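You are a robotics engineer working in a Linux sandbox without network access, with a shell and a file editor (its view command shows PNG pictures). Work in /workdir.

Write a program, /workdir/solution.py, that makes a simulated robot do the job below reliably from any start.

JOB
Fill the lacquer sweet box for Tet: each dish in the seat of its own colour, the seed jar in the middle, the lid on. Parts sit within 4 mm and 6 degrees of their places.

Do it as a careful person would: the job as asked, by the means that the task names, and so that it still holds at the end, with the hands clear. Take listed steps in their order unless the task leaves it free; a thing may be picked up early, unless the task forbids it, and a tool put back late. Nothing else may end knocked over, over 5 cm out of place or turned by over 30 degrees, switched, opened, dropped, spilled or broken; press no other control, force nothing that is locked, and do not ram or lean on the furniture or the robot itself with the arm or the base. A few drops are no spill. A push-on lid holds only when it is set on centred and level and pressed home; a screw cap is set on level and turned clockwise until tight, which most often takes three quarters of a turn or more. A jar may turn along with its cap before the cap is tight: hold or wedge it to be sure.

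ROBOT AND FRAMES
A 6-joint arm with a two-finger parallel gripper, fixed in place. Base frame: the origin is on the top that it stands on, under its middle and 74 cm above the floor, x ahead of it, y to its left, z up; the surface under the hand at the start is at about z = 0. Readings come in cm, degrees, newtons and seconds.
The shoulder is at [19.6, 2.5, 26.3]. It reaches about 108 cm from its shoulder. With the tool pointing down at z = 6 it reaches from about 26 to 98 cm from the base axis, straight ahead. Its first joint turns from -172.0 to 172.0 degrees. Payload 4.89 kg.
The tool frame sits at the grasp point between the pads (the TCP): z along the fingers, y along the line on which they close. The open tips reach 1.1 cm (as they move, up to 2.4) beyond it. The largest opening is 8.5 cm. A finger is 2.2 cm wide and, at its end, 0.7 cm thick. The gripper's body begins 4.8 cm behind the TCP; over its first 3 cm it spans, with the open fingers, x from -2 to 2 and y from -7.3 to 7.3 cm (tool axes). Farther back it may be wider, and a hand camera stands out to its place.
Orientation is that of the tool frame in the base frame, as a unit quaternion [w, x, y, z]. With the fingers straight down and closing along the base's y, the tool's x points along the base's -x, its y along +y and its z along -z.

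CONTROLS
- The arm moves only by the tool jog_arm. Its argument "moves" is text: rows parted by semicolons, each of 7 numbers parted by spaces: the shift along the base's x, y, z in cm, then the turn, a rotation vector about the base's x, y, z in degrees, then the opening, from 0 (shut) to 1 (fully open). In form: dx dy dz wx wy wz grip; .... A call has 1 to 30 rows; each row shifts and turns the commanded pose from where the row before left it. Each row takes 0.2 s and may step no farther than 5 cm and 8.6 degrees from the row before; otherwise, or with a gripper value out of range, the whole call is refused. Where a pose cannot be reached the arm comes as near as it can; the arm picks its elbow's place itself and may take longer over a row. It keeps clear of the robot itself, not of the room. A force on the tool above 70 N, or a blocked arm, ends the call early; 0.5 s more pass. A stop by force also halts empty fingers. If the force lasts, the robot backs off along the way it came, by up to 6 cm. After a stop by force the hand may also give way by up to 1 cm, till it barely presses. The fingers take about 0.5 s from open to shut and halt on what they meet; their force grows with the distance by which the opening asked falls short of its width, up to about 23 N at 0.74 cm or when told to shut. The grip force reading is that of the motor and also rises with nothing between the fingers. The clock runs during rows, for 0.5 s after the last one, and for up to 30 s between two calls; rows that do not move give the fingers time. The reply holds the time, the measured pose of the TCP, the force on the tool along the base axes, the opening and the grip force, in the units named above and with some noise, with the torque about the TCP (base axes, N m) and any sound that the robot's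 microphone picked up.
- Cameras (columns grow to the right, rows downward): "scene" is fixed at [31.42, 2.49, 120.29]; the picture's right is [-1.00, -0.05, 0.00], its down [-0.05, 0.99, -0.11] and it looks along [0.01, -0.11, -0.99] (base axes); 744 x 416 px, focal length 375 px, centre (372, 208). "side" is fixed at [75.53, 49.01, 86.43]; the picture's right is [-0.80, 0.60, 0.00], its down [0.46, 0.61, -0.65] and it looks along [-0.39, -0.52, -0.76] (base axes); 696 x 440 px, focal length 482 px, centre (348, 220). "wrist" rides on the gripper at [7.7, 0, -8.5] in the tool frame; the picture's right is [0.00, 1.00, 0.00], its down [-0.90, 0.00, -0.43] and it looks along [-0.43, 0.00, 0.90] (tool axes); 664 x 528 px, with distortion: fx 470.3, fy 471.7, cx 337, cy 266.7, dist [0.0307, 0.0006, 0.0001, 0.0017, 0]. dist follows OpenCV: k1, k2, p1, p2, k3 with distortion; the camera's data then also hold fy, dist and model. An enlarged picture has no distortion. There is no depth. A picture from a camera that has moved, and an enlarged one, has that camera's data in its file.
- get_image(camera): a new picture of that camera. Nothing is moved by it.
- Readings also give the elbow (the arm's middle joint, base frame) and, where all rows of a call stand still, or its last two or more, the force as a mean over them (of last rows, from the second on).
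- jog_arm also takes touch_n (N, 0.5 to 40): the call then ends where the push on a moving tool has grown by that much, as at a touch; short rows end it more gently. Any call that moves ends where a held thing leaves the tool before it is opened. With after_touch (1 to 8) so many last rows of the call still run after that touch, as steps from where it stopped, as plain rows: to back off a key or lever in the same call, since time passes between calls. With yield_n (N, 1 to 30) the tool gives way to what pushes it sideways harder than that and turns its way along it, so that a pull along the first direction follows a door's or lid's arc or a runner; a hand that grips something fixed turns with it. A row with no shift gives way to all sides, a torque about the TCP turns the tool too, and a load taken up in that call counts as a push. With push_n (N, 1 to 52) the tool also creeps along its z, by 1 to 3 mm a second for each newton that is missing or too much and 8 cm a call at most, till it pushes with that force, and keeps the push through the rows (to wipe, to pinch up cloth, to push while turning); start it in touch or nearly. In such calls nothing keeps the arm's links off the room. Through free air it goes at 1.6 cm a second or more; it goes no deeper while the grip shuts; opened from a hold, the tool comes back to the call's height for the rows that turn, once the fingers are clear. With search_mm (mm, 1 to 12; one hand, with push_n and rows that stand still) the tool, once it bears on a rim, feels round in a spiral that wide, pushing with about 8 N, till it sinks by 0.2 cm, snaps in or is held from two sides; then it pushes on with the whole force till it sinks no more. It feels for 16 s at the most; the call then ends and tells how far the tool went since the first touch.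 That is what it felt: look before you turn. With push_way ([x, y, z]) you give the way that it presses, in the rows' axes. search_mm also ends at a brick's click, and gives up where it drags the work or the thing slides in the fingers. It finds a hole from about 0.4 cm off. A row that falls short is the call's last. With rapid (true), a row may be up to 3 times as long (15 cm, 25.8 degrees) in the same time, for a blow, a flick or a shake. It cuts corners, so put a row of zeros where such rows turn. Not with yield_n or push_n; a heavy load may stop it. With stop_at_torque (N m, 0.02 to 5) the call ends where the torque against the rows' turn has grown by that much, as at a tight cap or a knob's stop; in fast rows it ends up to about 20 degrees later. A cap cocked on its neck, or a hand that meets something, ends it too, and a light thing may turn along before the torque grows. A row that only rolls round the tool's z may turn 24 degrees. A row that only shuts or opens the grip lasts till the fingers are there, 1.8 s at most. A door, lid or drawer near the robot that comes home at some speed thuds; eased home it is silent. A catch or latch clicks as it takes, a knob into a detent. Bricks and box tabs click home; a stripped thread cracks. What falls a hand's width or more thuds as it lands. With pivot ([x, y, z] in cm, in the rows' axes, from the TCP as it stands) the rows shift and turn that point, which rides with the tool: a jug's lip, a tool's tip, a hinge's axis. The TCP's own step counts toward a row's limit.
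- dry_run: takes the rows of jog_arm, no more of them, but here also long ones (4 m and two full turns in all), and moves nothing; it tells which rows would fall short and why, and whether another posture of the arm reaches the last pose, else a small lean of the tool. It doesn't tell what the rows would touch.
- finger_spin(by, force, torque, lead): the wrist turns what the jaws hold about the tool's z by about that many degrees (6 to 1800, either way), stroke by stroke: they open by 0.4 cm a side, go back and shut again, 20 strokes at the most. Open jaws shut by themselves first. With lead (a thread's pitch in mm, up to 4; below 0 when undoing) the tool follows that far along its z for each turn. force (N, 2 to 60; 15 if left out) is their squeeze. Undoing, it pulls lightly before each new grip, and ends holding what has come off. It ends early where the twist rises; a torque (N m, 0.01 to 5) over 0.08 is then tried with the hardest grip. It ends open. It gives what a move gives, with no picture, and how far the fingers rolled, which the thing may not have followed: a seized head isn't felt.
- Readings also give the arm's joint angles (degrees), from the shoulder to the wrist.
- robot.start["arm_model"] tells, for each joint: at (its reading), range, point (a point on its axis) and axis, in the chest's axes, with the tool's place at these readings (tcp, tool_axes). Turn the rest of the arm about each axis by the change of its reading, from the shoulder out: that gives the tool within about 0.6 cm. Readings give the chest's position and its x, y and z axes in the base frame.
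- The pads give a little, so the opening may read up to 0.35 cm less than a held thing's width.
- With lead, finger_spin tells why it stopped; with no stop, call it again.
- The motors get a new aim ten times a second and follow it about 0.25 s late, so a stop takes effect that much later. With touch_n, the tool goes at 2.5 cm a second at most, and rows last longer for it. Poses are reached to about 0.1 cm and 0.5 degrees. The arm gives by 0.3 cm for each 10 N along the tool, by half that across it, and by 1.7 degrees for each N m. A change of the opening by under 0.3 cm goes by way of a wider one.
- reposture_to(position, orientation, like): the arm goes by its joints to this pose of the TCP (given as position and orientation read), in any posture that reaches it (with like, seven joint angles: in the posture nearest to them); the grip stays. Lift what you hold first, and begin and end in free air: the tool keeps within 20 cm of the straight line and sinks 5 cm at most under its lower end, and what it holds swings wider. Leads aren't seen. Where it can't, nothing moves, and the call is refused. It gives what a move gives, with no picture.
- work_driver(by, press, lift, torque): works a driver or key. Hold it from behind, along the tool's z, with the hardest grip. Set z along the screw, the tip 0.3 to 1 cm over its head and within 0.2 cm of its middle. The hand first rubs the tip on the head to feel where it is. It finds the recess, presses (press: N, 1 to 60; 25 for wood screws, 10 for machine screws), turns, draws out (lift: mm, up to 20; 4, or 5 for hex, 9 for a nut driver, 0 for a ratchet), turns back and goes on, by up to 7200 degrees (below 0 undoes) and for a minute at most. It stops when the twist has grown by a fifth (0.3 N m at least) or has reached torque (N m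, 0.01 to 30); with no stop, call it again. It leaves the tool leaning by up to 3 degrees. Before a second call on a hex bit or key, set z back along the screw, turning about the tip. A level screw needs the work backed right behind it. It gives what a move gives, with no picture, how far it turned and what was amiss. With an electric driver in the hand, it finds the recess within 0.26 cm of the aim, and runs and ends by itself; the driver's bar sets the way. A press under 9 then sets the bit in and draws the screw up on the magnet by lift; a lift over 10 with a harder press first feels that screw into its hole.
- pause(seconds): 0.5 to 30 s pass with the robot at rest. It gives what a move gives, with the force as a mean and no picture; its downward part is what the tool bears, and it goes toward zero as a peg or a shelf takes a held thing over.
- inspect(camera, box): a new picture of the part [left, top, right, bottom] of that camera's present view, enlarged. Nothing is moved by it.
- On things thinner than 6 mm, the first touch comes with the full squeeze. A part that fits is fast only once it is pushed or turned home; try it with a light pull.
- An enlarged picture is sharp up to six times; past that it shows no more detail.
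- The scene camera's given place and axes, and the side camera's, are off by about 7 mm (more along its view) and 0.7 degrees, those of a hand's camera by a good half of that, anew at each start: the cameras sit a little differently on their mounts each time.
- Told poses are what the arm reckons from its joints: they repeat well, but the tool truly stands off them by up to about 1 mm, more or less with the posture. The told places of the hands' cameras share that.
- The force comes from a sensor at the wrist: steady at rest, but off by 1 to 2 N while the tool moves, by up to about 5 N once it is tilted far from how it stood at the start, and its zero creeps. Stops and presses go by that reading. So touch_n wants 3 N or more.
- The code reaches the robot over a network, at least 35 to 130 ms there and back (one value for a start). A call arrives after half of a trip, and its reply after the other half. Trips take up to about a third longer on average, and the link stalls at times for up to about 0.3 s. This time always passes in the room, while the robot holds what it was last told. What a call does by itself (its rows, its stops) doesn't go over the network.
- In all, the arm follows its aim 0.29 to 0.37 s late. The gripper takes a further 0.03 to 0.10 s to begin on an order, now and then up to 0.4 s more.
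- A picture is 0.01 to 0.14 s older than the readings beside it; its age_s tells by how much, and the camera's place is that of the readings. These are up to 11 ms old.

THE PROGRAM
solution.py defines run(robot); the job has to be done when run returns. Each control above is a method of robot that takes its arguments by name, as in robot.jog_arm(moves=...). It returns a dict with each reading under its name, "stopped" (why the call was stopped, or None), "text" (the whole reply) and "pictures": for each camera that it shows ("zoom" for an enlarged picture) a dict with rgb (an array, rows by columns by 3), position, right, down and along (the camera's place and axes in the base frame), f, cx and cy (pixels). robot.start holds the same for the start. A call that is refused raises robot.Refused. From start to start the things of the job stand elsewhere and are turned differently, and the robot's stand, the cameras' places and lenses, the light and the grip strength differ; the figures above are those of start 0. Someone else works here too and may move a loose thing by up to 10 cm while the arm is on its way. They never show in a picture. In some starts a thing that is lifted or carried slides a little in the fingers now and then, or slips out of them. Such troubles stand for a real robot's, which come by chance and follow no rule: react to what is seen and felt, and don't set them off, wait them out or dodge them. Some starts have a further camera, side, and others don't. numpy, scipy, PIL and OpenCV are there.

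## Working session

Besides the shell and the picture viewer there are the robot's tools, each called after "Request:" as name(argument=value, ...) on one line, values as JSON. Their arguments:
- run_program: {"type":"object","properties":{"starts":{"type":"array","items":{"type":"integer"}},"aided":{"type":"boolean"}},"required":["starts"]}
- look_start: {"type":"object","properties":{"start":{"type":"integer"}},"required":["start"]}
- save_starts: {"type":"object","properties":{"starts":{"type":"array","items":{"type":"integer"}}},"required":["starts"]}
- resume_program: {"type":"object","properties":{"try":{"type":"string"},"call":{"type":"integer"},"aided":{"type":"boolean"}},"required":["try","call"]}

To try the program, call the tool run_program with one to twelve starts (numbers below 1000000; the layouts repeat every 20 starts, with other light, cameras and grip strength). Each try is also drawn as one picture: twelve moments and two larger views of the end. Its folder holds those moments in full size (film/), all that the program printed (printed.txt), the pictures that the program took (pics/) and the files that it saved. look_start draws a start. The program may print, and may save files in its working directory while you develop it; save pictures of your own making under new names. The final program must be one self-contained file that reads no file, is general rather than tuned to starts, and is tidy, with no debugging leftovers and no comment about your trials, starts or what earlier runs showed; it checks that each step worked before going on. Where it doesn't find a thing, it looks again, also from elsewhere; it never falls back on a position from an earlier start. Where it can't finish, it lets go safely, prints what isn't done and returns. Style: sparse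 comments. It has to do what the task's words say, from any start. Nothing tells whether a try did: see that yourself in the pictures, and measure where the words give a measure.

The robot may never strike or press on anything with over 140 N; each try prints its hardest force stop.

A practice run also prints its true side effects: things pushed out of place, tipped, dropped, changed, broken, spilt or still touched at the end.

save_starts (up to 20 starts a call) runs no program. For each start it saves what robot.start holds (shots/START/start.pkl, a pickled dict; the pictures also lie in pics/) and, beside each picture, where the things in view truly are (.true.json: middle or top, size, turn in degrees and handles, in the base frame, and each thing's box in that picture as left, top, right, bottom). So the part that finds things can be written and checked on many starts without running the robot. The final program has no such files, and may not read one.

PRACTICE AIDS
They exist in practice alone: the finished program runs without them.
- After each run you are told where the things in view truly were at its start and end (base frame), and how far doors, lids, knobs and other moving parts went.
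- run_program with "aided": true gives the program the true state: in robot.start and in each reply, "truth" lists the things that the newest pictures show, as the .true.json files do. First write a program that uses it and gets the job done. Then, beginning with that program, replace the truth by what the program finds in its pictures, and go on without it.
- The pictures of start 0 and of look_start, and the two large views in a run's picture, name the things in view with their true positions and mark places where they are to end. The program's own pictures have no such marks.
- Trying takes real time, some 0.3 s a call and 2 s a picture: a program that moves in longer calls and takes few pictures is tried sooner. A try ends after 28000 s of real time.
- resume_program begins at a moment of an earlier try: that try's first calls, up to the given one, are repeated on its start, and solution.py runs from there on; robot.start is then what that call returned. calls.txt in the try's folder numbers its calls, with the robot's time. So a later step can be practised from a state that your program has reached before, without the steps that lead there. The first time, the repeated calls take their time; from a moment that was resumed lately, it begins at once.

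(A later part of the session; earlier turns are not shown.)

```bash
cd /workdir && cat src/d_table.py
```

```text
# ---------------------------------------------------------------- what stands where

NEEDED = {DISH: len(PAINTS), JAR: 1, LID: 1}


class Setback(Exception):
    """A step did not work; the robot recovers and looks again."""


def require(condition, why):
    if not condition:
        raise Setback(why)


@dataclass(eq=False)
class Thing:
    shape: Shape
    pose: np.ndarray
    home: np.ndarray = None     # where it last stood level on the table
    seat: np.ndarray = None     # its pose in the box, once it sits there
    paint: int = None
    pattern: Pattern = None
    fallen: bool = False
    tint: np.ndarray = field(default_factory=lambda: np.zeros(len(PAINTS)))
    tried: list = field(default_factory=list)
    setbacks: int = 0

    def __str__(self):
        return self.shape.name if self.paint is None else f"{list(PAINTS)[self.paint]} {self.shape.name}"


def settle(views, shape, guess, bodies=(), tilt=4):
    """Fit a part that rests somewhere; it counts as level unless the pictures show otherwise."""
    yaw = 3 * bool(shape.period)
    free = fit(views, shape, guess, (0.4, 0.4, 0.4 + tilt / 20, tilt, tilt, yaw), bodies)
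    level = max((fit(views, shape, levelled(start), (0.3, 0.3, 0.4, 0, 0, yaw), bodies)
                 for start in (free.pose, guess)), key=lambda found: found.support)
    return free if tilt_of(free.pose) > 2.5 and free.support > level.support + 0.08 else level


class Table:
    """Finds the box and the parts and keeps track of them."""

    def __init__(self, robot, arm):
        self.robot, self.arm = robot, arm
        self.fixed = [name for name in robot.start["pictures"] if name != "wrist"]
        self.mount, self.box, self.first_box, self.seats = np.eye(4), None, None, None
        self.things, self.visited, self.surveys, self.newest = [], [], 0, None
        self.scanned, self.furniture = [], cKDTree(np.zeros((0, 3)))

    def view_of(self, picture, camera):
        if camera != "wrist":
            return View(picture, name=camera)
        return View(picture, self.mount, self.arm.opening)

    def look(self, camera="wrist"):
        view = self.view_of(self.robot.get_image(camera=camera)["pictures"][camera], camera)
        if camera == "wrist":
            self.arm.register(view.hand)
        return view

    def enlarge(self, view, shape, matrix):
        point = apply(matrix, shape.top / 2 * UP)
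        if view.pixel_size(point) < 0.075:
            return view
        middle, half = view.project(point), (shape.radius + 3) / view.pixel_size(point)
        box = np.clip(np.r_[middle - half, middle + half], 0, 2 * view.rgb.shape[1::-1]).round().astype(int)
        try:
            return self.view_of(self.robot.inspect(camera=view.name, box=box.tolist())["pictures"]["zoom"], view.name)
        except self.robot.Refused:
            return view

    def all(self, shape):
        return [thing for thing in self.things if thing.shape is shape]

    def seated(self, shape):
        return [thing for thing in self.all(shape) if thing.seat is not None]

    def bodies(self, without=None):
        return [placed(planes, thing.pose) for thing in self.things if thing is not without
                for planes in thing.shape.body]

    def covered(self):
        return any(apart(lid.pose, self.box) < 16 for lid in self.all(LID))

    def outside(self, point):
        """How far a point lies outside the area in which parts have stood, which is free of furniture."""
        corners = np.vstack([self.arm.axis, self.box[:2, 3] + circle(20), *self.visited])
        return -cv2.pointPolygonTest(cv2.convexHull(corners.astype(np.float32)), point[:2].tolist(), True)

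    def cruise(self, a, b, load=None):
        """A height that clears what stands near the way from a to b."""
        way = [self.arm.path(a, b)(share) for share in np.linspace(0, 1, 12)]
        reach = 15 + (load.shape.radius if load else 5)
        tops = [thing.pose[2, 3] + thing.shape.top for thing in self.things
                if thing is not load and min(apart(thing.pose, p) for p in way) < reach]
        return max([FLOOR + DISH_HEIGHT, *tops]) + 1.3

    def clearance(self, tool):
        """Distance of the arm's bulky joints from the furniture that was seen or felt."""
        points = self.arm.housings(tool)
        felt = [np.linalg.norm(points - bump, axis=1).min() for bump in self.arm.bumps]
        return min([self.furniture.query(points)[0].min(), *felt])

    def headroom(self, a, b):
        """How much higher the way from a to b has to run to keep the arm off the furniture."""
        way = [self.arm.path(a, b)(share) for share in np.linspace(0, 1, 16)]
        return max((0, 3, 6, 9), key=lambda rise: min(8, *(self.clearance(shifted(p, rise * UP)) for p in way)))

    def travel(self, target, opening=FULL_OPENING):
        start = self.arm.aim
        z = max(self.cruise(start, target) + 4, min(start[2, 3], target[2, 3]))
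        z += self.headroom(at_height(start, z), at_height(target, z))
        if start[2, 3] < z - 0.5:
            self.arm.go(at_height(start, z))
        self.arm.go(at_height(start, z), at_height(target, z), target, opening=opening)
        require(not self.arm.stopped, "the arm was stopped on its way")

    def scan(self, thing):
        """Find furniture that overhangs the table round a thing far from the box."""
        arm, middle = self.arm, self.box[:3, 3]
        places = arm.housings(tool_pose(thing.pose[:3, 3], 0))
        way = angle_of(places.mean(0) - middle)
        if apart(thing.pose, self.box) < 30 or any(abs(wrap(way - done)) < 20 for done in self.scanned):
            return
        self.scanned.append(way)
        tool = arm.gaze(lifted(middle[:2] + 45 * heading(way), 24), lifted(middle[:2] + 6 * heading(way), 42), way)
        right, down = (tool @ CAMERA_ON_TOOL)[:3, :2].T
        views = []
        for shift in (0 * right, 5 * right, 5 * down, -5 * right, -5 * down):
            self.travel(shifted(tool, shift))
            views.append(self.look())
        cells, counts = np.unique(surface_points(views).round(), axis=0, return_counts=True)
        beyond_arm = np.linalg.norm(cells[:, :2] - arm.axis, axis=1) > np.maximum(27, 6 + 0.8 * cells[:, 2])
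        beyond_box = np.linalg.norm(cells[:, :2] - middle[:2], axis=1) > 25
        cells = cells[(counts > 1) & (cells[:, 2] > 14) & beyond_arm & beyond_box]
        self.furniture = cKDTree(np.vstack([self.furniture.data, cells]))
        print("      scan", way, len(cells))  #dbg

    def look_at(self, point, way, back, z):
        """Look at a point along a heading, from that far back."""
        self.travel(self.arm.gaze(point, lifted(point[:2] - back * heading(way), z), way))
        return self.look()

    # the box

    def spot_box(self, view, centre, half, bodies=()):
        found = [fit([self.enlarge(view, BOX, guess)], BOX, guess, (0.6, 0.6, 1.0, 1, 1, 2), bodies)
                 for _, guess in search(view, BOX, centre, half, 0, 0.25, 3)]
        return max((f for f in found if f.support > BOX.support and f.seen > 0.2),
                   key=lambda f: f.support * f.seen, default=None)

    def find_box(self):
        arm = self.arm
        bearing, z = arm.bearing(arm.pose[:3, 3]), max(arm.pose[2, 3], 25)
        for swing in (None, -25, 25, -50, 50):
            if swing:
                way = bearing + swing * np.copysign(1, bearing)
                self.travel(tool_pose(lifted(arm.axis + 40 * heading(way + 18), z), way))
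            for camera in [*self.fixed, "wrist"]:
                found = self.spot_box(self.look(camera), arm.axis + (30, 0), 75)
                if found and self.measure_box(at_height(levelled(found.pose), 0)):
                    return
        raise Setback("the box was not found")

    def measure_box(self, box):
        """Look at the box from all round, which also shows how the camera sits on the hand."""
        arm = self.arm
        above = lifted(box[:2, 3], max(arm.pose[2, 3], 22))
        self.travel(arm.within(tool_pose(above, arm.bearing(above) + np.clip(arm.roll(arm.pose), -140, 140)), 33))
        for _ in range(3):
            views, poses = [], []
            for roll, back, z in ((0, 0, 22), (-130, -9, 20), (-90, 7, 15), (90, 7, 15), (130, -9, 20)):
                view = self.look_at(box[:3, 3] + 2 * UP, arm.bearing(box[:3, 3]) + roll, back, z)
                found = self.spot_box(view, box[:2, 3], 13)
                if found:
                    box = turned_like(found.pose, box, BOX.period)
                    views.append(view)
                    poses.append(box)
                elif not views:
                    return False
            box, mount, error = calibrate(views, poses)
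            print("calibrated", len(views), pose_step(box), pose_step(mount), round(error, 2))  #dbg
            if len(views) > 3 and error < 1.0:
                for view in views:
                    view.camera = view.given @ mount
                self.mount, self.box, self.first_box, self.seats = mount, box, box, seat_colours(views, box)
                return True
        return False

    def fit_box(self, view, guess, spread):
        bodies = [placed(planes, thing.pose if thing.seat is None else guess @ thing.seat)
                  for thing in self.things for planes in thing.shape.body]
        return fit([view], BOX, guess, (spread, spread, 0, 0, 0, 2.5 * spread), bodies)

    def set_box(self, box):
        self.box = box
        for thing in self.things:
            if thing.seat is not None:
                thing.pose = box @ thing.seat

    def follow_box(self, view):
        """Measure the box anew, or look for it near by; what sits in it goes with it."""
        found = self.fit_box(view, self.box, 0.25)
        print("      box %.2f %.2f" % (found.support, found.seen), pose_step(inverse(self.box) @ found.pose)[[0, 1, 5]])  #dbg
        filled = []
        if found.seen < 0.09:
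            tops = [(dish, apply(dish.pose, DISH_HEIGHT * UP)[None]) for dish in self.seated(DISH)]
            filled = [seat_is_filled(view, dish.pose) for dish, top in tops if view.sees(top, self.bodies(dish))[0]]
            print("      filled", filled)  #dbg
        if len(filled) > 2 and sum(filled) >= max(3, len(filled) - (found.support > 0.2)):
            return True
        if found.support > 0.2 and found.seen > 0.05 and all(filled):
            trust = min(1.0, 16 * found.support * found.seen)
            self.set_box(self.box @ step_pose(trust * pose_step(inverse(self.box) @ found.pose)))
            return True
        centre = self.box[:2, 3]
        guesses = [guess for _, guess in search(view, BOX, centre, 13, 0, 0.15, 4)]
        if self.seated(DISH):
            guesses += [guess @ inverse(dish_seat(0)) for _, guess in search(view, DISH, centre, 19, FLOOR, 0.5, 4)]
        guesses = [at_height(turned_like(guess, self.box, BOX.period), self.box[2, 3]) for guess in guesses]
        found = max((self.fit_box(view, guess, 0.5) for guess in guesses), default=found,
                    key=lambda other: other.support * (other.seen > 0.06))
        print("      box elsewhere %.2f %.2f" % (found.support, found.seen), pose_step(inverse(self.box) @ found.pose)[[0, 1, 5]])  #dbg
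        if found.support < BOX.support or found.seen < 0.06:
            return False
        self.set_box(found.pose)
        return True

    def sits(self, view, thing):
        """Whether a thing that was set into the box shows in its seat."""
        if thing.shape is DISH:
            return seat_is_filled(view, thing.pose)
        spread = (0.1, 0.1, 0.1, 0, 0, 1 if thing.shape.period else 0)
        found = fit([view], thing.shape, thing.pose, spread, self.bodies(thing))
        print("      sits", thing, "%.2f %.2f" % (found.support, found.seen), pose_step(inverse(thing.pose) @ found.pose))  #dbg
        return found.support > 0.7 * thing.shape.support and apart(found.pose, thing.pose) < 0.4

    def review(self, things, view=None):
        """Check the box and these things in it; what seems amiss gets another look."""
        covered = self.covered()
        for roll, z in ((0, 19), (90, 21), (-90, 27), (0, 33)):
            view = view or self.look_at(self.box[:3, 3] + 3 * UP, self.arm.bearing(self.box[:3, 3]) + roll, 2, z)
            found = covered or self.follow_box(view)
            if found:
                things = [thing for thing in things if not self.sits(view, thing)]
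                if not things:
                    return
            view = None
        require(found, "the box is not where it was")
        for thing in things:
            thing.seat, thing.fallen = None, True
        raise Setback("not in its seat: " + ", ".join(map(str, things)))

    def review_all(self, view=None):
        self.review([thing for thing in self.things if thing.seat is not None], view)

    # the parts

    def detect(self, view, shape, centre, half):
        """Parts of this shape that stand on the table near a place, each with the view that shows it best."""
        results = []
        lids = [lid.pose for lid in self.all(LID) if shape is not LID]
        for score, guess in search(view, shape, centre, half, BOARD / 2, 0.5, 9):
            if (any(apart(guess, other) < 12 for other in [self.box, *lids])
                    or any(apart(guess, found.pose) < 6.2 and score < best - 0.12 for best, found, _ in results)
                    or (shape is DISH and not holds_sweets(view, guess))):
                continue
            close = self.enlarge(view, shape, guess)
            found = settle([close], shape, guess)
            if found.support > max(shape.support, (1.3 - score) * (shape is DISH)) and found.seen > 0.55:
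                results.append((score, found, close))
        kept = []
        for _, found, close in sorted(results, key=lambda r: -r[0] - r[1].support):
            if all(apart(found.pose, other) > 6.2 for other, _ in kept):
                kept.append((found.pose, close))
        return kept

    def observe(self, view, shape, centre, half):
        """Bring the things near a place up to date, and return those that were seen."""
        seen = []
        for matrix, close in self.detect(view, shape, centre, half):
            near = [thing for thing in self.all(shape)
                    if thing.seat is None and thing not in seen and apart(matrix, thing.pose) < 4.5]
            thing = min(near, key=lambda other: apart(matrix, other.pose), default=Thing(shape, matrix))
            seen.append(thing)
            if not near:
                self.things.append(thing)
            if view.name == "wrist":
                self.note(thing, matrix)
                if shape is DISH:
                    thing.tint = thing.tint + likeness(wall_colours(close, matrix, self.bodies(thing)))
        return seen

    def hunt(self, thing):
        """Look from three sides for a thing that fell and may lie tilted, or on top of others."""
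        shape, point = thing.shape, lifted(thing.pose[:2, 3], 5)
        views = [self.look_at(point, self.arm.bearing(point) + roll, 3, 16 + shape.top) for roll in (-110, 0, 110)]
        guesses = [guess for view in views for base in (BOARD / 2, 2.4, 4.4)
                   for _, guess in search(view, shape, point[:2], 9, base, 0.36, 4)
                   if shape is not DISH or holds_sweets(view, guess)]
        taken = [other.pose for other in self.all(shape) if other is not thing]
        fits = [settle(views, shape, guess, self.bodies(thing), 12) for guess in [thing.pose, *guesses]]
        fits = [found for found in fits if all(np.linalg.norm((found.pose - other)[:3, 3]) > 2.5 for other in taken)
                and (shape is not DISH or sum(holds_sweets(view, found.pose) for view in views) > 1)]
        best = max(fits, key=lambda found: found.support, default=None)
        print("      hunt", len(guesses), best and ("%.2f" % best.support, pose_step(best.pose)))  #dbg
        if best and best.support > shape.support:
            self.note(thing, best.pose)
            return views
        return None

    def pin_down(self, views, thing, guess):
        """The thing's exact pose from the last, closest view; the others help to tell its height."""
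        shape, view, bodies = thing.shape, views[-1], self.bodies(thing)
        if apart(guess, self.box) < 14:
            found = settle(views, shape, guess, bodies)
            return found if found.support > 0.8 * shape.support else None
        found = settle([view], shape, guess, bodies)
        print("      measure", thing, "%.2f %.2f" % (found.support, found.seen), pose_step(inverse(guess) @ found.pose))  #dbg
        if found.support < shape.support or apart(found.pose, guess) > 1.5:
            return None
        if tilt_of(found.pose) > 0.1:
            return settle(views, shape, found.pose, bodies)
        ray, spread = apply(found.pose, shape.level * UP) - view.eye, (0.15, 0.15, 0, 0, 0, bool(shape.period))
        drops = [self.box[2, 3] + level - found.pose[2, 3] for level in (0, BOARD)]
        fits = [fit(views, shape, shifted(found.pose, ray * drop / ray[2]), spread, bodies)
                for drop in drops if abs(drop) < 0.6]
        print("      levels", np.array(drops), ["%.2f" % f.support for f in fits])  #dbg
        if not fits:
            return found
        return fit([view], shape, max(fits, key=lambda other: other.support).pose, spread, bodies)

    def note(self, thing, matrix):
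        thing.pose = matrix
        if apart(matrix, self.box) > BOX.radius + thing.shape.radius / 2 and tilt_of(matrix) < 2:
            thing.home = matrix
        self.visited.append(matrix[:2, 3])

    def survey(self):
        """Look all round the box, each time from other places."""
        out, z, offset = ((5, 34, 0), (15, 27, 30), (10, 38, 15))[self.surveys % 3]
        centre, front = self.box[:2, 3], self.arm.bearing(self.box[:3, 3])
        self.surveys += 1
        for index, roll in enumerate(np.arange(150, -180, -60) - offset):
            way = heading(front + roll)
            view = self.look_at(lifted(centre + (out + 24) * way, 3), front + roll, 24, z)
            for shape in (LID, JAR, DISH):
                if shape is DISH or not self.all(shape):
                    self.observe(view, shape, centre + (out + 32) * way, 30)
            for camera in self.fixed if self.surveys > 1 and index in (1, 4) else ():
                view = self.look(camera)
                for shape in (LID, JAR, DISH):
                    if len(self.all(shape)) < NEEDED[shape]:
                        self.observe(view, shape, centre, 65)

    def revisit(self, thing):
        """Look closely at a thing, which may have been moved. Returns the views of it; none if it is gone."""
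        point = thing.pose[:3, 3] + 3 * UP
        in_box = apart(thing.pose, self.box) < 14
        for swing, back, z in () if in_box else ((0, 9, 15.5), (30, 12, 19), (-30, 14, 22)):
            known = list(self.things)
            view = self.look_at(point, angle_of(point - self.box[:3, 3]) + swing, back, z + thing.shape.top)
            seen = self.observe(view, thing.shape, point[:2], 16)
            fresh = [other for other in seen if other not in known]
            if fresh and thing not in seen:
                heir = min(fresh, key=lambda other: apart(other.pose, thing.pose))
                self.things.remove(heir)
                self.note(thing, heir.pose)
                thing.tint = thing.tint / 2 + heir.tint
            if fresh or thing in seen:
                return [view]
        views = self.hunt(thing) if in_box or thing.fallen else None
        if not views:
            self.things.remove(thing)
        return views

    def take_stock(self, shape):
        """Look round again if parts are missing, or for the stale one if there are too many."""
        while len(self.all(shape)) < NEEDED[shape] and self.surveys < 4:
            self.survey()
            print("survey", [(t.shape.name, t.pose[:3, 3].round(1).tolist()) for t in self.things])  #dbg
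        loose = [thing for thing in self.all(shape) if thing.seat is None]
        if loose and loose[-1] is not self.newest:
            self.newest = loose[-1]
            for thing in sorted(loose[:-1], key=lambda other: apart(other.pose, loose[-1].pose))[:3] + loose[-1:]:
                if len(self.all(shape)) > NEEDED[shape]:
                    self.revisit(thing)

    def assign_paints(self):
        loose = [dish for dish in self.all(DISH) if dish.seat is None]
        free = sorted(set(range(len(PAINTS))) - {dish.paint for dish in self.seated(DISH)})
        for dish in loose:
            dish.paint = None
        scores = np.array([(dish.tint - dish.tint.max())[free] for dish in loose]).reshape(len(loose), len(free))
        for row, column in zip(*linear_sum_assignment(scores, maximize=True)):
            loose[row].paint = free[column]
        return [dish for dish in loose if dish.paint is not None]

    def bare_spots(self, thing):
        """Places round the box, the nearest first, where the table shows no edge."""
        radius, views = thing.shape.radius + 0.8, []
        front = self.arm.polar(self.box[:3, 3])[1]
        ticks = np.arange(-radius, radius + 0.1, 0.4)
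        disc = grid(ticks, ticks, 0)
        inside = np.linalg.norm(disc[1:, 1:], axis=-1) < radius
        places = itertools.product((2, 6, 10, 15), range(-120, 121, 8))
        for gap, swing in sorted(places, key=lambda place: 5 * place[0] + abs(place[1])):
            spot = self.box[:2, 3] + (BOX.radius + radius + gap) * heading(front + swing)
            if self.outside(spot) > 6 or self.arm.polar(spot)[0] < 28 or any(
                    np.linalg.norm(other.pose[:2, 3] - spot) < other.shape.radius + radius
                    for other in self.things if other is not thing):
                continue
            points = disc + lifted(spot, 0)
            showing = [view for view in views if view.sees(points[1:, 1:][inside]).all()]
            if not showing and len(views) < 7:
                views.append(self.look_at(lifted(spot, 0), front + swing, 5, 26))
                showing = views[-1:]
            if any(np.percentile(contrast(view, points)[inside], 98.5) < 1.15 for view in showing):
                yield spot
```

```bash
cd /workdir && cat src/a_geometry.py src/c_arm.py
```

```text
"""Fill the lacquer sweet box: six dishes by colour, the seed jar, the lid. Lengths in cm."""
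import itertools
from dataclasses import dataclass, field

import cv2
import numpy as np
from scipy.optimize import least_squares, linear_sum_assignment
from scipy.spatial import cKDTree
from scipy.spatial.transform import Rotation

# ---------------------------------------------------------------- poses

UP = np.array([0.0, 0.0, 1.0])
FINGERS_DOWN = np.diag([-1.0, 1.0, -1.0])


def turn(vector):
    return Rotation.from_rotvec(vector, degrees=True).as_matrix()


def turn_vector(matrix):
    return Rotation.from_matrix(matrix).as_rotvec(degrees=True)


def pose(place=(0, 0, 0), axes=None):
    result = np.eye(4)
    result[:3, 3] = place
    if axes is not None:
        result[:3, :3] = axes
    return result


def upright(x, y, z, yaw):
    return pose((x, y, z), turn(yaw * UP))


def step_pose(step):
    return pose(step[:3], turn(step[3:]))


def pose_step(matrix):
    return np.r_[matrix[:3, 3], turn_vector(matrix[:3, :3])]


def inverse(matrix):
    return np.linalg.inv(matrix)


def apply(matrix, points):
    return np.asarray(points) @ matrix[:3, :3].T + matrix[:3, 3]


def shifted(matrix, shift):
    return pose(shift) @ matrix


def at_height(matrix, z):
    return shifted(matrix, (z - matrix[2, 3]) * UP)


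def yaw_of(matrix):
    return np.degrees(np.arctan2(matrix[1, 0] - matrix[0, 1], matrix[0, 0] + matrix[1, 1]))


def tilt_of(matrix):
    return np.degrees(np.arccos(np.clip(matrix[2, 2], -1, 1)))


def wrap(angle, period=360):
    return (angle + period / 2) % period - period / 2


def apart(a, b):
    return float(np.linalg.norm(a[:2, 3] - b[:2, 3]))


def levelled(matrix):
    return upright(*matrix[:3, 3], yaw_of(matrix))


def turned_like(matrix, other, period):
    """The pose, turned by whole periods about its own z to lie nearest to the other."""
    gap = wrap(yaw_of(other) - yaw_of(matrix))
    return matrix @ upright(0, 0, 0, round(gap / period) * period if period else gap)


def unit(vector):
    return vector / (np.linalg.norm(vector, axis=-1, keepdims=True) + 1e-12)


def heading(angle):
    return np.stack([np.cos(np.radians(angle)), np.sin(np.radians(angle))], -1)


def angle_of(vector):
    return np.degrees(np.arctan2(vector[1], vector[0]))


def lifted(points, z):
    points = np.asarray(points, float)
    return np.concatenate([points, np.full(points.shape[:-1] + (1,), z)], -1)


# ---------------------------------------------------------------- the parts

FLOOR, WALL_TOP, RING_TOP = 1.6, 3.2, 2.4
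SEAT_RADIUS, DISH_HEIGHT, DISH_WALL = 6.25, 3.6, 0.25
JAR_HEIGHT, LID_TOP, KNOB_TOP, BOARD = 5.6, 6.58, 9.1, 0.8

ANY, BRIGHT = np.zeros(3), np.full(3, 0.58)
RED, YELLOW = np.array([0.82, -0.41, -0.41]), np.array([-0.1, 0.95, -0.3])
GOLD = np.array([0.41, 0.41, -0.82])


def hexagon(apothem):
    return apothem / np.cos(np.pi / 6) * heading(np.arange(30, 390, 60))


def circle(radius, count=24):
    return radius * heading(np.arange(count) * 360 / count)


def sector(inner, outer, gap):
    near, far = (np.array([inner, outer]) * 0.5 - gap) / np.cos(np.pi / 6)
    return np.array([(inner, -near), (outer, -far), (outer, far), (inner, near)])


def dish_outline(inset=0.0):
    return sector(3.6 + inset, 8.9 - inset, 0.25 + inset) - (SEAT_RADIUS, 0)


def spun(points, angle):
    return np.asarray(points) @ turn(angle * UP)[:2, :2].T


def prism(outline, low, high):
    """Bounding planes (normal, offset) of a convex, anticlockwise outline."""
    along = unit(np.roll(outline, -1, 0) - outline)
    out = np.c_[along[:, 1], -along[:, 0]]
    return np.vstack([np.c_[lifted(out, 0), (out * outline).sum(1)], [0, 0, 1, high], [0, 0, -1, -low]])


def placed(planes, matrix):
    normals = planes[:, :3] @ matrix[:3, :3].T
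    return np.c_[normals, planes[:, 3] + normals @ matrix[:3, 3]]


class Shape:
    """Short pieces of a part's edges. A piece's colour tells what its inner side has more of.

    A piece counts when seen from the side of its face; a rounded one is the axis of a rounded rim."""

    def __init__(self, name, level, period, radius, top, support, width=0.0, depth=0.0):
        self.name, self.level, self.period, self.radius, self.top = name, level, period, radius, top
        self.support, self.width, self.depth = support, width, depth
        self.middle, self.half, self.out, self.colour, self.face = np.zeros((5, 0, 3))
        self.rounding = np.zeros(0)
        self.hollows, self.body = [], []

    def add(self, middle, half, out, colour, face=UP, rounding=0.0):
        for name, value in dict(middle=middle, half=half, out=out, colour=colour, face=face).items():
            setattr(self, name, np.vstack([getattr(self, name), np.broadcast_to(value, middle.shape)]))
        self.rounding = np.r_[self.rounding, [rounding] * len(middle)]

    def line(self, a, b, z, colour, length, face=(0, 1), rounding=0.0):
        along = lifted(unit(b - a), 0)
        span = np.linalg.norm(b - a) - 0.5
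        count = max(1, round(span / length))
        out = np.cross(along, UP)
        middle = lifted(a, z) + along * (0.25 + (np.arange(count)[:, None] + 0.5) * span / count)
        self.add(middle, along * span / count / 2, out, colour, face[0] * out + face[1] * UP, rounding)

    def loop(self, outline, *how):
        for a, b in zip(outline, np.roll(outline, -1, 0)):
            self.line(a, b, *how)

    def arc(self, centre, radius, angles, z, colour, length, face=(0, 1)):
        out = lifted(heading(angles), 0)
        self.add(lifted(centre, z) + radius * out, np.cross(UP, out) * length / 2, out, colour,
                 face[0] * out + face[1] * UP)


def make_box():
    box = Shape("box", level=RING_TOP, period=60, radius=12.3, top=WALL_TOP, support=0.3)
    box.loop(hexagon(9.7), WALL_TOP, RED, 1.3)
    box.loop(hexagon(9.0), WALL_TOP, -RED, 1.3)
    box.loop(hexagon(3.5), RING_TOP, RED, 1.0)
    box.arc((0, 0), 2.81, np.arange(0, 360, 20), RING_TOP, -RED, 0.4)
    box.hollows.append(prism(hexagon(3.55), 0, RING_TOP - 0.06))
    divider = np.array([(4.1, -0.15), (10.0, -0.15), (10.0, 0.15), (4.1, 0.15)])
    for angle in range(0, 360, 60):
        box.loop(spun(sector(4.1, 8.42, 0.74), angle), FLOOR + 0.04, BRIGHT, 1.3)
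        corners = spun(divider, angle + 30)
        box.line(corners[0], corners[1], RING_TOP, GOLD, 1.4)
        box.line(corners[2], corners[3], RING_TOP, GOLD, 1.4)
        box.hollows += [prism(corners, 0, RING_TOP - 0.06),
                        prism(spun(sector(8.95, 9.7, 0), angle), 0, WALL_TOP - 0.06)]
    box.body = [prism(hexagon(9.8), 0, WALL_TOP)]
    box.trace = [hexagon(9.7), hexagon(9.0), hexagon(3.5), circle(2.8)]
    box.trace += [spun(sector(3.8, 8.7, 0.45), angle) for angle in range(0, 360, 60)]
    return box


def make_dish():
    dish = Shape("dish", level=DISH_HEIGHT, period=360, radius=5.6, top=DISH_HEIGHT, support=0.52,
                 width=5.3, depth=1.5)
    rim = DISH_WALL / 2
    dish.loop(dish_outline(rim), DISH_HEIGHT - rim, ANY, 0.7, (-1, 0.17), rim)
    dish.loop(dish_outline(rim)[::-1], DISH_HEIGHT - rim, ANY, 0.7, (-1, 0.07), rim)
    dish.body = [prism(dish_outline(-0.08), 0, DISH_HEIGHT + 0.05)]
    dish.trace = [dish_outline(DISH_WALL / 2)]
    return dish


def make_jar():
    jar = Shape("jar", level=JAR_HEIGHT - 0.15, period=0, radius=2.8, top=JAR_HEIGHT, support=0.42,
                width=5.5, depth=1.4)
    jar.arc((0, 0), 2.75, np.arange(0, 360, 10), JAR_HEIGHT - 0.3, GOLD, 0.3, (0.7, 0.7))
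    jar.arc((0, 0), 2.4, np.arange(5, 360, 10), JAR_HEIGHT, ANY, 0.3)
    jar.body = [prism(circle(2.85, 12), 0, JAR_HEIGHT)]
    jar.trace = [circle(2.65)]
    return jar


def make_lid():
    lid = Shape("lid", level=LID_TOP, period=60, radius=12.1, top=KNOB_TOP, support=0.33, width=2.8, depth=1.9)
    lid.loop(hexagon(10.36), LID_TOP - 0.15, RED, 1.5)
    lid.arc((0, 0), 8.19, np.arange(0, 360, 7.5), LID_TOP, YELLOW, 0.6)
    lid.arc((0, 0), 7.95, np.arange(0, 360, 7.5), LID_TOP, -YELLOW, 0.6)
    corners = np.arange(30, 390, 60)
    for flower, petal in itertools.product(corners, corners):
        centre = 5.1 * heading(flower) + 0.94 * heading(petal)
        lid.arc(centre, 0.555, petal + np.array([-45, 0, 45]), LID_TOP, YELLOW, 0.12)
    lid.hollows = [prism(circle(1.55, 12), LID_TOP + 0.1, KNOB_TOP)]
    lid.body = [prism(hexagon(10.5), 0, LID_TOP)] + lid.hollows
    lid.trace = [hexagon(10.4), circle(8.07, 60)] + [circle(1.4) + 5.1 * heading(a) for a in corners]
    return lid


BOX, DISH, JAR, LID = make_box(), make_dish(), make_jar(), make_lid()


def dish_seat(angle):
    return upright(0, 0, FLOOR, angle) @ pose((SEAT_RADIUS, 0, 0))


def tip_reach(opening):
    return float(np.interp(opening, [0, 3.4, 5.5, 6.8, 8.5], [2.41, 2.35, 2.02, 1.75, 1.13]))


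def finger_bodies(opening):
    pad, tip = opening / 2 - 0.08, tip_reach(opening) + 0.1
    outline = np.array([(pad, -5), (8.5, -5), (pad + 2.0, tip - 2.2), (pad + 1.0, tip), (pad, tip)])
    return [placed(prism(outline, -1.25, 1.25), pose(axes=np.array([[0, 0, s], [s, 0, 0], [0, 1, 0]])))
            for s in (1, -1)]



# ---------------------------------------------------------------- the arm

FULL_OPENING = 8.5
WRIST_LENGTH, WRIST_STEP = 24.2, 10.0
ROLL_LIMIT = 168


def tool_pose(place, yaw, lean=(0, 0, 0)):
    """A positive lean about y takes the wrist away from the camera's side."""
    return pose(place, turn(yaw * UP) @ turn(lean) @ FINGERS_DOWN)


def tool_angles(tool):
    axes = tool[:3, :3] @ FINGERS_DOWN
    yaw = yaw_of(axes)
    return yaw, turn_vector(turn(-yaw * UP) @ axes)


def wrist_of(tool):
    return tool[:3, 3] - WRIST_LENGTH * tool[:3, 2]


class Arm:
    """Moves the tool. Poses are in the frame in which the wrist camera's place is given."""

    def __init__(self, robot):
        self.robot, start = robot, robot.start
        model = start["arm_model"]
        self.axis = np.array(model["point"][0][:2])
        out = np.array(model["point"][-1][:2]) - self.axis
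        self.sidestep = float(out @ heading(model["at"][0] + 90))
        self.offset, self.bumps = np.zeros(3), []
        self.read(start)
        self.aim = self.pose.copy()
        self.grip = min(self.opening / FULL_OPENING, 1.0)

    def read(self, reply):
        w, x, y, z = reply["orientation"]
        self.pose = pose(np.array(reply["position"]) + self.offset, Rotation.from_quat([x, y, z, w]).as_matrix())
        self.opening = reply["opening"]
        self.force = np.array(reply.get("mean force", reply["force"]))  #dbg
        self.stopped = reply["stopped"]
        if "leant on something" in reply["text"] or "on something outside" in reply["text"]:
            self.bumps.append(self.housings(self.pose)[0])

    def register(self, hand):
        """Take the hand's pose, as a picture gives it, for the start of the next move."""
        change = hand[:3, 3] - self.pose[:3, 3]
        if np.linalg.norm(change) < 0.6:
            self.offset += change
        self.aim, self.pose = hand.copy(), hand.copy()

    def polar(self, place):
        out = place[:2] - self.axis
        return np.linalg.norm(out), angle_of(out)

    def bearing(self, place):
        """Angle of the first joint when the wrist is over this place."""
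        radius, angle = self.polar(place)
        return angle - np.degrees(np.arcsin(np.clip(self.sidestep / radius, -1, 1)))

    def roll(self, tool):
        return wrap(tool_angles(tool)[0] - self.bearing(wrist_of(tool)))

    def housings(self, tool):
        """Middles of the bulky joints between forearm and hand, the forearm's end first."""
        wrist = wrist_of(tool)
        out, left = lifted(heading(self.bearing(wrist) + np.array([0, 90])), 0)
        middle = wrist + WRIST_STEP * unit(np.cross(left, tool[:3, 2]))
        forearm = middle - self.sidestep * left
        return np.array([forearm, forearm - 8 * out + 5 * UP, (forearm + middle) / 2, middle, wrist])

    def within(self, tool, nearest, farthest=np.inf):
        """The pose, shifted so that the wrist keeps within these distances from the first joint."""
        radius, angle = self.polar(wrist_of(tool))
        return shifted(tool, lifted((np.clip(radius, nearest, farthest) - radius) * heading(angle), 0))

    def path(self, a, b):
        """Poses from a to b, round the base, turning the way that the last joint allows."""
        ends = []
        for end in (a, b):
            yaw, lean = tool_angles(end)
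            ends.append([*self.polar(end[:3, 3]), end[2, 3], yaw, self.polar(wrist_of(end))[0], *lean])
        first, change = np.array(ends[0]), np.subtract(ends[1], ends[0])
        change[1] = wrap(change[1])
        twist = change[1] + self.roll(b) - self.roll(a)
        change[3] = twist + wrap(change[3] - twist)
        bulge = min(0.002 * abs(change[3]) * np.linalg.norm(first[5:] + change[5:] / 2), 8)

        def at(share):
            radius, angle, z, yaw, wrist, *lean = first + share * change
            tool = tool_pose(lifted(self.axis + radius * heading(angle), z), yaw, lean)
            return self.within(tool, min(wrist + bulge * np.sin(np.pi * share), 38))
        return at

    def waypoints(self, a, b, speed):
        at = self.path(a, b)
        rows = self.rows(a, [at(share) for share in np.arange(1, 25) / 24])
        need = 24 * max(np.linalg.norm(rows[:, :3], axis=1).max() / 4.7,
                        np.linalg.norm(rows[:, 3:], axis=1).max() / 8.2) / speed
        if need < 0.4:
            return [b]
        ramp = min(2, int(need))
        pace = np.minimum(np.arange(1, int(need) + ramp + 3), ramp + 1).astype(float)
        pace = np.minimum(pace, pace[::-1])
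        return [at(share) for share in np.cumsum(pace) / pace.sum()]

    @staticmethod
    def rows(start, poses):
        return np.array([np.r_[b[:3, 3] - a[:3, 3], turn_vector(b[:3, :3] @ a[:3, :3].T)]
                         for a, b in zip([start, *poses], poses)])

    def text(self, poses):
        return ";".join(" ".join(f"{v:.4f}" for v in (*row, self.grip)) for row in self.rows(self.aim, poses))

    def jog(self, poses, **options):
        """Run through the poses; False if the arm was stopped or fell short."""
        for part in np.array_split(np.array(poses), -(-len(poses) // 30)):
            self.read(self.robot.jog_arm(moves=self.text(part), **options))
            miss = pose_step(inverse(part[-1]) @ self.pose)
            if self.stopped or np.linalg.norm(miss[:3]) > 0.7 or np.linalg.norm(miss[3:]) > 3:
                self.aim = self.pose.copy()
                return False
            self.aim = part[-1]
        return True

    def go(self, *targets, speed=1.0, opening=None, **options):
        if opening is not None:
            self.grip = min(opening / FULL_OPENING, 1.0)
        poses = [p for a, b in zip([self.aim, *targets], targets) for p in self.waypoints(a, b, speed)]
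        return self.jog(poses + ([] if options else [poses[-1]]), **options)

    def set_opening(self, opening):
        self.grip = min(opening / FULL_OPENING, 1.0)
        self.jog([self.aim] * 3)

    def samples(self, targets):
        poses = []
        for a, b in zip(targets, targets[1:]):
            count = 1 if apart(a, b) < 8 and abs(self.roll(a) - self.roll(b)) < 30 else 6
            poses += map(self.path(a, b), np.arange(1, count + 1) / count)
        return poses

    def reaches(self, *targets):
        if any(abs(self.roll(target)) > ROLL_LIMIT for target in targets):
            return False
        try:
            reply = self.robot.dry_run(moves=self.text(self.samples([self.aim, *targets])))
        except self.robot.Refused:
            return False
        return "every row is in reach" in reply["text"]

    def gaze(self, point, place, yaw):
        """A pose near place from which the wrist camera has the point in view, clear of the fingers."""
        sight = turn((0, -19, 0)) @ UP
        bearing = self.bearing(place)
        tool = tool_pose(place, bearing + np.clip(wrap(yaw - bearing), -140, 140))
        for _ in range(6):
            tool = self.within(tool, 33, 75)
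            wanted = unit(point - (tool @ CAMERA_ON_TOOL)[:3, 3])
            tool[:3, :3] = turn(np.degrees(np.cross(tool[:3, :3] @ sight, wanted))) @ tool[:3, :3]
        return self.within(tool, 33, 75)
```

```bash
cd /workdir && cat src/b_vision.py
```

```text
# ---------------------------------------------------------------- pictures

CAMERA_ON_TOOL = pose((7.68, 0, -8.42), turn((0, -25.47, 0)) @ turn(90 * UP))


class View:
    """A picture and its camera; mount corrects the camera's given place."""

    def __init__(self, picture, mount=np.eye(4), opening=None, name="wrist"):
        self.name = name
        self.rgb = cv2.GaussianBlur(picture["rgb"].astype(np.float32), (0, 0), 0.7)
        self.given = pose(picture["position"], Rotation.from_matrix(
            np.array([picture["right"], picture["down"], picture["along"]]).T).as_matrix())
        self.focal = np.array([picture["f"], picture.get("fy", picture["f"])])
        self.centre = np.array([picture["cx"], picture["cy"]]) - 0.5
        self.dist = picture.get("dist", np.zeros(5))
        self.camera = self.given @ mount
        self.hand, self.fingers = None, []
        if opening is not None:
            self.hand = self.given @ inverse(CAMERA_ON_TOOL)
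            self.fingers = [placed(body, self.hand) for body in finger_bodies(opening)]

    @property
    def eye(self):
        return self.camera[:3, 3]

    def project(self, points, camera=None):
        local = apply(inverse(self.camera if camera is None else camera), points)
        depth = np.maximum(local[..., 2], 1e-3)
        x, y = np.clip(local[..., 0] / depth, -3, 3), np.clip(local[..., 1] / depth, -3, 3)
        k1, k2, p1, p2, k3 = self.dist
        r = x * x + y * y
        grow = 1 + r * (k1 + r * (k2 + r * k3))
        bent = np.stack([x * grow + 2 * p1 * x * y + p2 * (r + 2 * x * x),
                         y * grow + 2 * p2 * x * y + p1 * (r + 2 * y * y)], -1)
        return bent * self.focal + self.centre

    def pixel_size(self, point):
        return float((point - self.eye) @ self.camera[:3, 2] / self.focal[0])

    def inside(self, pixels, margin=3):
        return ((pixels > margin) & (pixels < np.array(self.rgb.shape[1::-1]) - 1 - margin)).all(-1)

    def sees(self, points, bodies=()):
        seen = self.inside(self.project(points))
        for planes in [*self.fingers, *bodies]:
            room = planes[:, 3] - planes[:, :3] @ self.eye
            rate = (points - self.eye) @ planes[:, :3].T + 1e-9
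            enter = np.where(rate < 0, room / rate, 0).max(-1)
            leave = np.where(rate > 0, room / rate, 1).min(-1)
            seen &= enter >= np.minimum(leave, 1)
        return seen

    def sample(self, pixels, picture=None):
        rows = pixels.reshape(-1, pixels.shape[-2], 2).astype(np.float32)
        colours = cv2.remap(self.rgb if picture is None else picture, rows, None, cv2.INTER_LINEAR,
                            borderMode=cv2.BORDER_REPLICATE)
        return colours.reshape(pixels.shape[:-1] + (3,))

    def colours(self, points, bodies=()):
        points = points[self.sees(points, bodies)]
        return self.sample(self.project(points)) if len(points) else np.zeros((0, 3))


def search(view, shape, centre, half, base, least, count):
    """Poses of the shape's outline that best match the edge directions, seen from above."""
    size = max(0.15, shape.radius / 36, half / 260)
    level = base + shape.level
    ticks = np.arange(-half - shape.radius, half + shape.radius, size)
    grid = lifted(np.stack(np.meshgrid(centre[0] + ticks, centre[1] + ticks), -1), level)
    pixels = view.project(grid)
    pixel = max(view.pixel_size(lifted(centre, level)), 0.02)
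    smooth = cv2.GaussianBlur(view.rgb, (0, 0), max(0.1, 0.4 * size / pixel))
    flat = np.sqrt(cv2.remap(smooth, pixels.astype(np.float32), None, cv2.INTER_LINEAR) + 8)
    valid = view.sees(grid) if view.fingers else view.inside(pixels)
    valid = cv2.erode(valid.astype(np.uint8), np.ones((3, 3), np.uint8))[..., None]
    gx, gy = (cv2.Sobel(flat, cv2.CV_32F, *order) / 8 * valid for order in ((1, 0), (0, 1)))
    xx, yy, xy = (cv2.GaussianBlur(m.sum(-1), (0, 0), 0.9) for m in (gx * gx, gy * gy, gx * gy))
    energy = xx + yy + 0.06
    channels = [cv2.GaussianBlur(m / energy, (0, 0), 0.7) for m in (xx - yy, 2 * xy)]

    points, angles = [], []
    for outline in shape.trace:
        for a, b in zip(outline, np.roll(outline, -1, 0)):
            n = int(np.linalg.norm(b - a) / size * 2) + 1
            points += list(a + (b - a) * (np.arange(n)[:, None] + 0.5) / n)
            angles += [np.arctan2(b[0] - a[0], a[1] - b[1])] * n
    reach = int(shape.radius / size) + 2
    best, best_yaw = np.full(energy.shape, -1.0, np.float32), np.zeros(energy.shape)
    for yaw in np.arange(0, shape.period or 1, 4 if shape.period == 360 else 3):
        cells = np.round(spun(points, yaw) / size).astype(int) + reach
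        doubled = 2 * (np.array(angles) + np.radians(yaw))
        score = 0
        for channel, weights in zip(channels, (np.cos(doubled), np.sin(doubled))):
            kernel = np.zeros((2 * reach + 1,) * 2, np.float32)
            np.add.at(kernel, (cells[:, 1], cells[:, 0]), weights / len(weights))
            score = score + cv2.filter2D(channel, -1, kernel, borderType=cv2.BORDER_CONSTANT)
        best_yaw[score > best] = yaw
        best = np.maximum(best, score)
    best[np.linalg.norm(grid[..., :2] - centre[:2], axis=-1) > half] = -1
    found = []
    while len(found) < count and best.max() > least:
        row, column = np.unravel_index(best.argmax(), best.shape)
        found.append((float(best.max()), upright(*grid[row, column, :2], base, best_yaw[row, column])))
        cv2.circle(best, (int(column), int(row)), int(0.5 * shape.radius / size), -1, -1)
    return found


class Profiles:
    """Edge strength across each visible piece of a shape, and how the pieces move with its pose."""
    STEP = 0.25

    def __init__(self, view, shape, matrix, reach, bodies):
        axes = matrix[:3, :3]
        middle, half = apply(matrix, shape.middle), shape.half @ axes.T
        bodies = [*bodies, *(placed(planes, matrix) for planes in shape.hollows)]
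        sight, out = unit(view.eye - middle), shape.out @ axes.T
        across = unit(np.cross(half, sight))
        middle = middle + across * (np.sign((across * out).sum(1)) * shape.rounding)[:, None]
        facing = (sight * (shape.face @ axes.T)).sum(1)
        seen = (facing > 0.12) & view.sees(middle + half, bodies) & view.sees(middle - half, bodies)
        self.count, self.facing = int(seen.sum()), int((facing > 0.12).sum())
        if not self.count:
            return
        middle, half, local = middle[seen], half[seen], apply(inverse(matrix), middle[seen])
        along = view.project(middle[:, None] + half[:, None] * np.linspace(-1, 1, 9)[:, None])
        normal = unit(along[:, -1] - along[:, 0])[:, ::-1] * (1, -1)
        outward = view.project(middle + 0.01 * out[seen]) - along[:, 4]
        normal *= np.sign((outward * normal).sum(1))[:, None]
        self.slope = np.stack([((view.project(apply(matrix @ step_pose(step), local)) - along[:, 4])
                                * normal).sum(1) / 0.01 for step in 0.01 * np.eye(6)], 1)
        self.zero = int(np.ceil(reach / self.STEP))
        offsets = np.arange(-self.zero - 2, self.zero + 3) * self.STEP
        colours = view.sample(along[:, :, None] + normal[:, None, None] * offsets[:, None])
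        colours = np.sqrt(colours.reshape(self.count, 9, -1, 3).mean(1) + 8)
        change, colour = colours[:, :-4] - colours[:, 4:], shape.colour[seen]
        self.strength = np.where(colour.any(1)[:, None], np.maximum((change * colour[:, None]).sum(-1), 0),
                                 np.linalg.norm(change, axis=-1))
        # A highlight on a rounded rim has the true contour just outside it.
        near, far = int(2.5 / self.STEP), int(0.2 / view.pixel_size(middle[0]) / self.STEP)
        if far > near and shape.rounding.any():
            padded = np.pad(self.strength, ((0, 0), (0, far)))
            beyond = np.max([padded[:, k:k + self.strength.shape[1]] for k in range(near, far + 1)], 0)
            self.strength /= 1 + (2 * beyond) ** 2

    def score(self, steps, blur):
        merit = np.sqrt(self.strength + 0.1).astype(np.float32)
        merit = cv2.GaussianBlur(merit, (2 * int(3 * blur / self.STEP) + 1, 1), blur / self.STEP)
        index = np.round(steps @ self.slope.T / self.STEP).astype(int) + self.zero
        valid = (index >= 0) & (index < merit.shape[1])
        values = merit[np.arange(self.count), np.clip(index, 0, merit.shape[1] - 1)]
        return np.where(valid, values, merit.min(1)).sum(1)

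    def peaks(self):
        """Offset and weight of the strongest edge near each piece."""
        s = self.strength
        offsets = (np.arange(1, s.shape[1] - 1) - self.zero) * self.STEP
        is_peak = (s[:, 1:-1] > s[:, :-2]) & (s[:, 1:-1] >= s[:, 2:])
        merit = np.where(is_peak, s[:, 1:-1] * np.exp(-offsets ** 2 / 4), 0)
        rows, best = np.arange(self.count), merit.argmax(1)
        a, b, c = s[rows, best], s[rows, best + 1], s[rows, best + 2]
        offset = offsets[best] + self.STEP * np.clip(0.5 * (a - c) / np.minimum(a - 2 * b + c, -1e-6), -1, 1)
        weight = np.where(merit[rows, best] > 0.12, b * b / (b * b + 0.15), 0)
        return offset, weight


@dataclass
class Fit:
    pose: np.ndarray
    support: float = 0.0    # share of the visible edge pieces that lie on an edge in the picture
    seen: float = 0.0       # share of the pieces that are in view


def fit(views, shape, start, spread, bodies=(), carriers=None):
    """Fit a shape's edges to pictures. spread: how far (cm, degrees; own axes) it may be from start.

    With carriers, start and the result are relative to these frames, one for each view."""
    spread = np.asarray(spread, float) + 1e-6
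    carriers = carriers or [np.eye(4)] * len(views)
    random = np.random.default_rng(0)
    matrix = start

    def profiles(reach):
        every = (Profiles(view, shape, carrier @ matrix, reach, bodies) for view, carrier in zip(views, carriers))
        return [p for p in every if p.count]

    for scale in (1.0, 0.4):
        measured = profiles(0)
        if not measured:
            return Fit(start)
        width = max(np.percentile(np.linalg.norm(p.slope * spread * scale, axis=1), 80) for p in measured)
        measured = profiles(min(2.5 * width + 2, 70))
        gone = pose_step(inverse(start) @ matrix)
        weight = 0.004 * sum(p.count for p in measured)
        mean, cover = np.zeros(6), np.diag((spread * scale) ** 2)
        for blur in np.geomspace(max(min(width / 5, 2.5), 0.5), 0.5, 8):
            steps = np.vstack([mean, mean + random.standard_normal((700, 6)) @ np.linalg.cholesky(cover).T])
            score = sum(p.score(steps, blur) for p in measured) - weight * (((gone + steps) / spread) ** 2).sum(1)
            elite = steps[np.argsort(-score)[:35]]
            mean, cover = elite[:8].mean(0), 1.3 * np.cov(elite.T) + np.diag((0.01 * spread) ** 2)
        matrix = matrix @ step_pose(mean)

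    for _ in range(3):
        measured = profiles(2.5)
        if not measured:
            return Fit(start)
        slope = np.vstack([p.slope for p in measured])
        offset, weight = np.hstack([p.peaks() for p in measured])
        gone, step = pose_step(inverse(start) @ matrix), np.zeros(6)
        for _ in range(6):
            trust = weight / (1 + ((offset - slope @ step) / 0.5) ** 2)
            step = np.linalg.solve(slope.T * trust @ slope + np.diag(spread ** -2),
                                   slope.T * trust @ offset - gone / spread ** 2)
        matrix = matrix @ step_pose(step)
    good = weight * (np.abs(offset - slope @ step) < 1.0)
    return Fit(matrix, float(good.mean()), len(good) / sum(p.facing for p in measured))



def calibrate(views, poses):
    """The box's pose and the camera's mount that explain how the box appears from several places."""
    points = BOX.middle[::4]
    seen = [points[view.sees(apply(p, points))] for view, p in zip(views, poses)]

    def misses(values):
        box, mount = upright(*values[:4]), step_pose(values[4:])
        gaps = [view.project(apply(box, s), view.given @ mount) - view.project(apply(p, s))
                for view, p, s in zip(views, poses, seen)]
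        return np.r_[np.concatenate(gaps).ravel(), 1.5 * values[4:], 30 * values[2]]
    best = least_squares(misses, np.r_[poses[0][:2, 3], 0, yaw_of(poses[0]), np.zeros(6)])
    return upright(*best.x[:4]), step_pose(best.x[4:]), np.sqrt(np.mean(best.fun ** 2))


def grid(xs, ys, z):
    return lifted(np.stack(np.meshgrid(xs, ys), -1), z)


def contrast(view, points):
    """Colour steps between diagonal neighbours of a grid of points."""
    colours = np.sqrt(view.sample(view.project(points)) + 8)
    return np.maximum(np.linalg.norm(colours[1:, 1:] - colours[:-1, :-1], axis=-1),
                      np.linalg.norm(colours[1:, :-1] - colours[:-1, 1:], axis=-1))


def holds_sweets(view, dish):
    inside = grid(np.linspace(-1.2, 1.6, 8), np.linspace(-1.6, 1.6, 9), DISH_HEIGHT - 0.4)
    return np.median(contrast(view, apply(dish, inside))) > 0.7


def seat_is_filled(view, seat):
    """Half-way up a seat, the camera looks at either its plain floor or at sweets."""
    inside = apply(seat, grid(np.linspace(-0.7, 1.1, 6), np.linspace(-1.1, 1.1, 7), 1.7))
    return view.sees(inside).mean() > 0.7 and np.median(contrast(view, inside)) > 0.9


class Pattern:
    """How the sweets lie in a dish. It shows a slide in the fingers where other edges crowd the rim."""
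    SPREAD = np.array([0.1, 0.07, 0.5, 1.5, 0.3, 0.3])

    def __init__(self, view, dish):
        points = grid(np.arange(-2.4, 2.4, 0.14), np.arange(-4.5, 4.5, 0.14), DISH_HEIGHT - 0.5).reshape(-1, 3)
        planes = prism(dish_outline(0.5), 0, DISH_HEIGHT)
        points = points[(points @ planes[:, :3].T < planes[:, 3]).all(1)]
        self.points = points[view.sees(apply(dish, points))]
        self.bands = {blur: self.read(view, self.band(view, dish, blur), dish, self.points) for blur in (0.15, 0.05)}

    @staticmethod
    def band(view, dish, blur):
        size, picture = view.pixel_size(apply(dish, DISH_HEIGHT * UP)), np.sqrt(view.rgb + 8)
        fine, coarse = (cv2.GaussianBlur(picture, (0, 0), width / max(size, 0.02)) for width in (blur, 3 * blur))
        return fine - coarse

    @staticmethod
    def read(view, band, dish, points):
        return np.tanh(1.5 * view.sample(view.project(apply(dish, points)), band))

    def match(self, view, start):
        """How far the pattern is from matching near start, and the pose in which it matches best."""
        seen, step = view.sees(apply(start, self.points)), np.zeros(6)
        if seen.mean() < 0.3:
            return np.inf, start
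        for blur, known in self.bands.items():
            band, known = self.band(view, start, blur), unit(known[seen].ravel())

            def misses(values):
                now = self.read(view, band, start @ step_pose(values * self.SPREAD), self.points[seen])
                return np.r_[unit(now.ravel()) - known, 0.04 * values]
            for _ in range(12):
                miss = misses(step)
                slope = np.stack([(misses(step + d) - misses(step - d)) / 0.1 for d in 0.05 * np.eye(6)], 1)
                step = step - np.clip(1.5 * np.linalg.lstsq(slope, miss, rcond=None)[0], -0.7, 0.7)
        return np.linalg.norm(misses(step)), start @ step_pose(step * self.SPREAD)

    def follow(self, view, dish):
        """The pose to which the dish has slid."""
        matches = [self.match(view, shifted(dish, -drop * UP)) for drop in (0, 0.5, 1.0)]
        return min(matches, key=lambda match: match[0])[1]


def surface_points(views):
    """Points on what the first view shows, found by sweeping their depth until the other views agree."""
    rays = grid(np.linspace(-0.68, 0.68, 180), np.linspace(-0.54, 0.54, 144), 1) @ views[0].camera[:3, :3].T
    eye, depths = views[0].eye, 1 / np.linspace(1 / 16, 1 / 400, 100)
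    roots = [np.sqrt(view.rgb + 8) for view in views]
    bands = [cv2.GaussianBlur(root, (0, 0), 1.5) - cv2.GaussianBlur(root, (0, 0), 5) for root in roots]
    known = views[0].sample(views[0].project(eye + rays), bands[0])

    def energy(values):
        return cv2.blur((values ** 2).sum(-1), (5, 5))

    def mismatch(points):
        others = [view.sample(view.project(points), band) for view, band in zip(views[1:], bands[1:])]
        return np.sort([energy(other - known) for other in others], 0)[:-1].mean(0)
    costs = np.array([mismatch(eye + rays * depth) for depth in depths]) + 0.002
    best, lowest = costs.argmin(0), costs.min(0)
    rival = np.where(np.abs(np.arange(len(depths))[:, None, None] - best) > 4, costs, np.inf).min(0)
    sure = (lowest < 0.3 * energy(known)) & (rival > 2 * lowest) & (best > 0)
    return (eye + rays * depths[best][..., None])[sure]


# ---------------------------------------------------------------- colours

# Mean and spread of log(red / green) and log(blue / green).
PAINTS = dict(red=(0.9, -0.25, 0.25, 0.2), yellow=(0.2, -1.3, 0.1, 0.5), green=(-0.5, -0.68, 0.25, 0.25),
              blue=(-0.3, 0.45, 0.17, 0.16), pink=(0.57, 0.17, 0.15, 0.12), white=(0.0, -0.08, 0.08, 0.1))


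def likeness(samples):
    """Log-likelihood of each paint; glare makes any of them look white."""
    if len(samples) < 8:
        return np.zeros(len(PAINTS))
    logs = np.log(samples + 3)
    mean, spread = np.hsplit(np.array(list(PAINTS.values())), 2)
    gaps = ((logs[:, None, ::2] - logs[:, None, 1:2] - mean) / spread) ** 2
    odds = (1 + gaps.sum(-1) / 2) ** -2 / spread.prod(1)
    scores = np.log(odds + 0.15 * odds[:, -1:]).mean(0)
    return (scores - scores.max()) * min(len(samples) / 40, 1)


def wall_colours(view, dish, bodies):
    corners, points = dish_outline(), [np.zeros((0, 3))]
    for a, b in zip(corners, np.roll(corners, -1, 0)):
        out = dish[:3, :3] @ np.cross(lifted(unit(b - a), 0), UP)
        if unit(view.eye - apply(dish, lifted((a + b) / 2, 2))) @ out > 0.2:
            row = a + (b - a) * np.linspace(0.12, 0.88, int(2 * np.linalg.norm(b - a)))[:, None]
            points += [lifted(row, z) for z in (1.3, 1.9, 2.5, 3.0)]
    return view.colours(apply(dish, np.vstack(points)), bodies)


def seat_colours(views, box):
    """The angle of each paint's seat in the box."""
    floor = grid(np.linspace(-1.2, 1.3, 5), np.linspace(-1.2, 1.2, 4), 0).reshape(-1, 3)
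    walls = [placed(planes, box) for planes in BOX.hollows]
    scores = [likeness(np.vstack([view.colours(apply(box @ dish_seat(angle), floor), walls) for view in views]))
              for angle in range(0, 360, 60)]
    return 60 * linear_sum_assignment(np.transpose(scores), maximize=True)[1]
```

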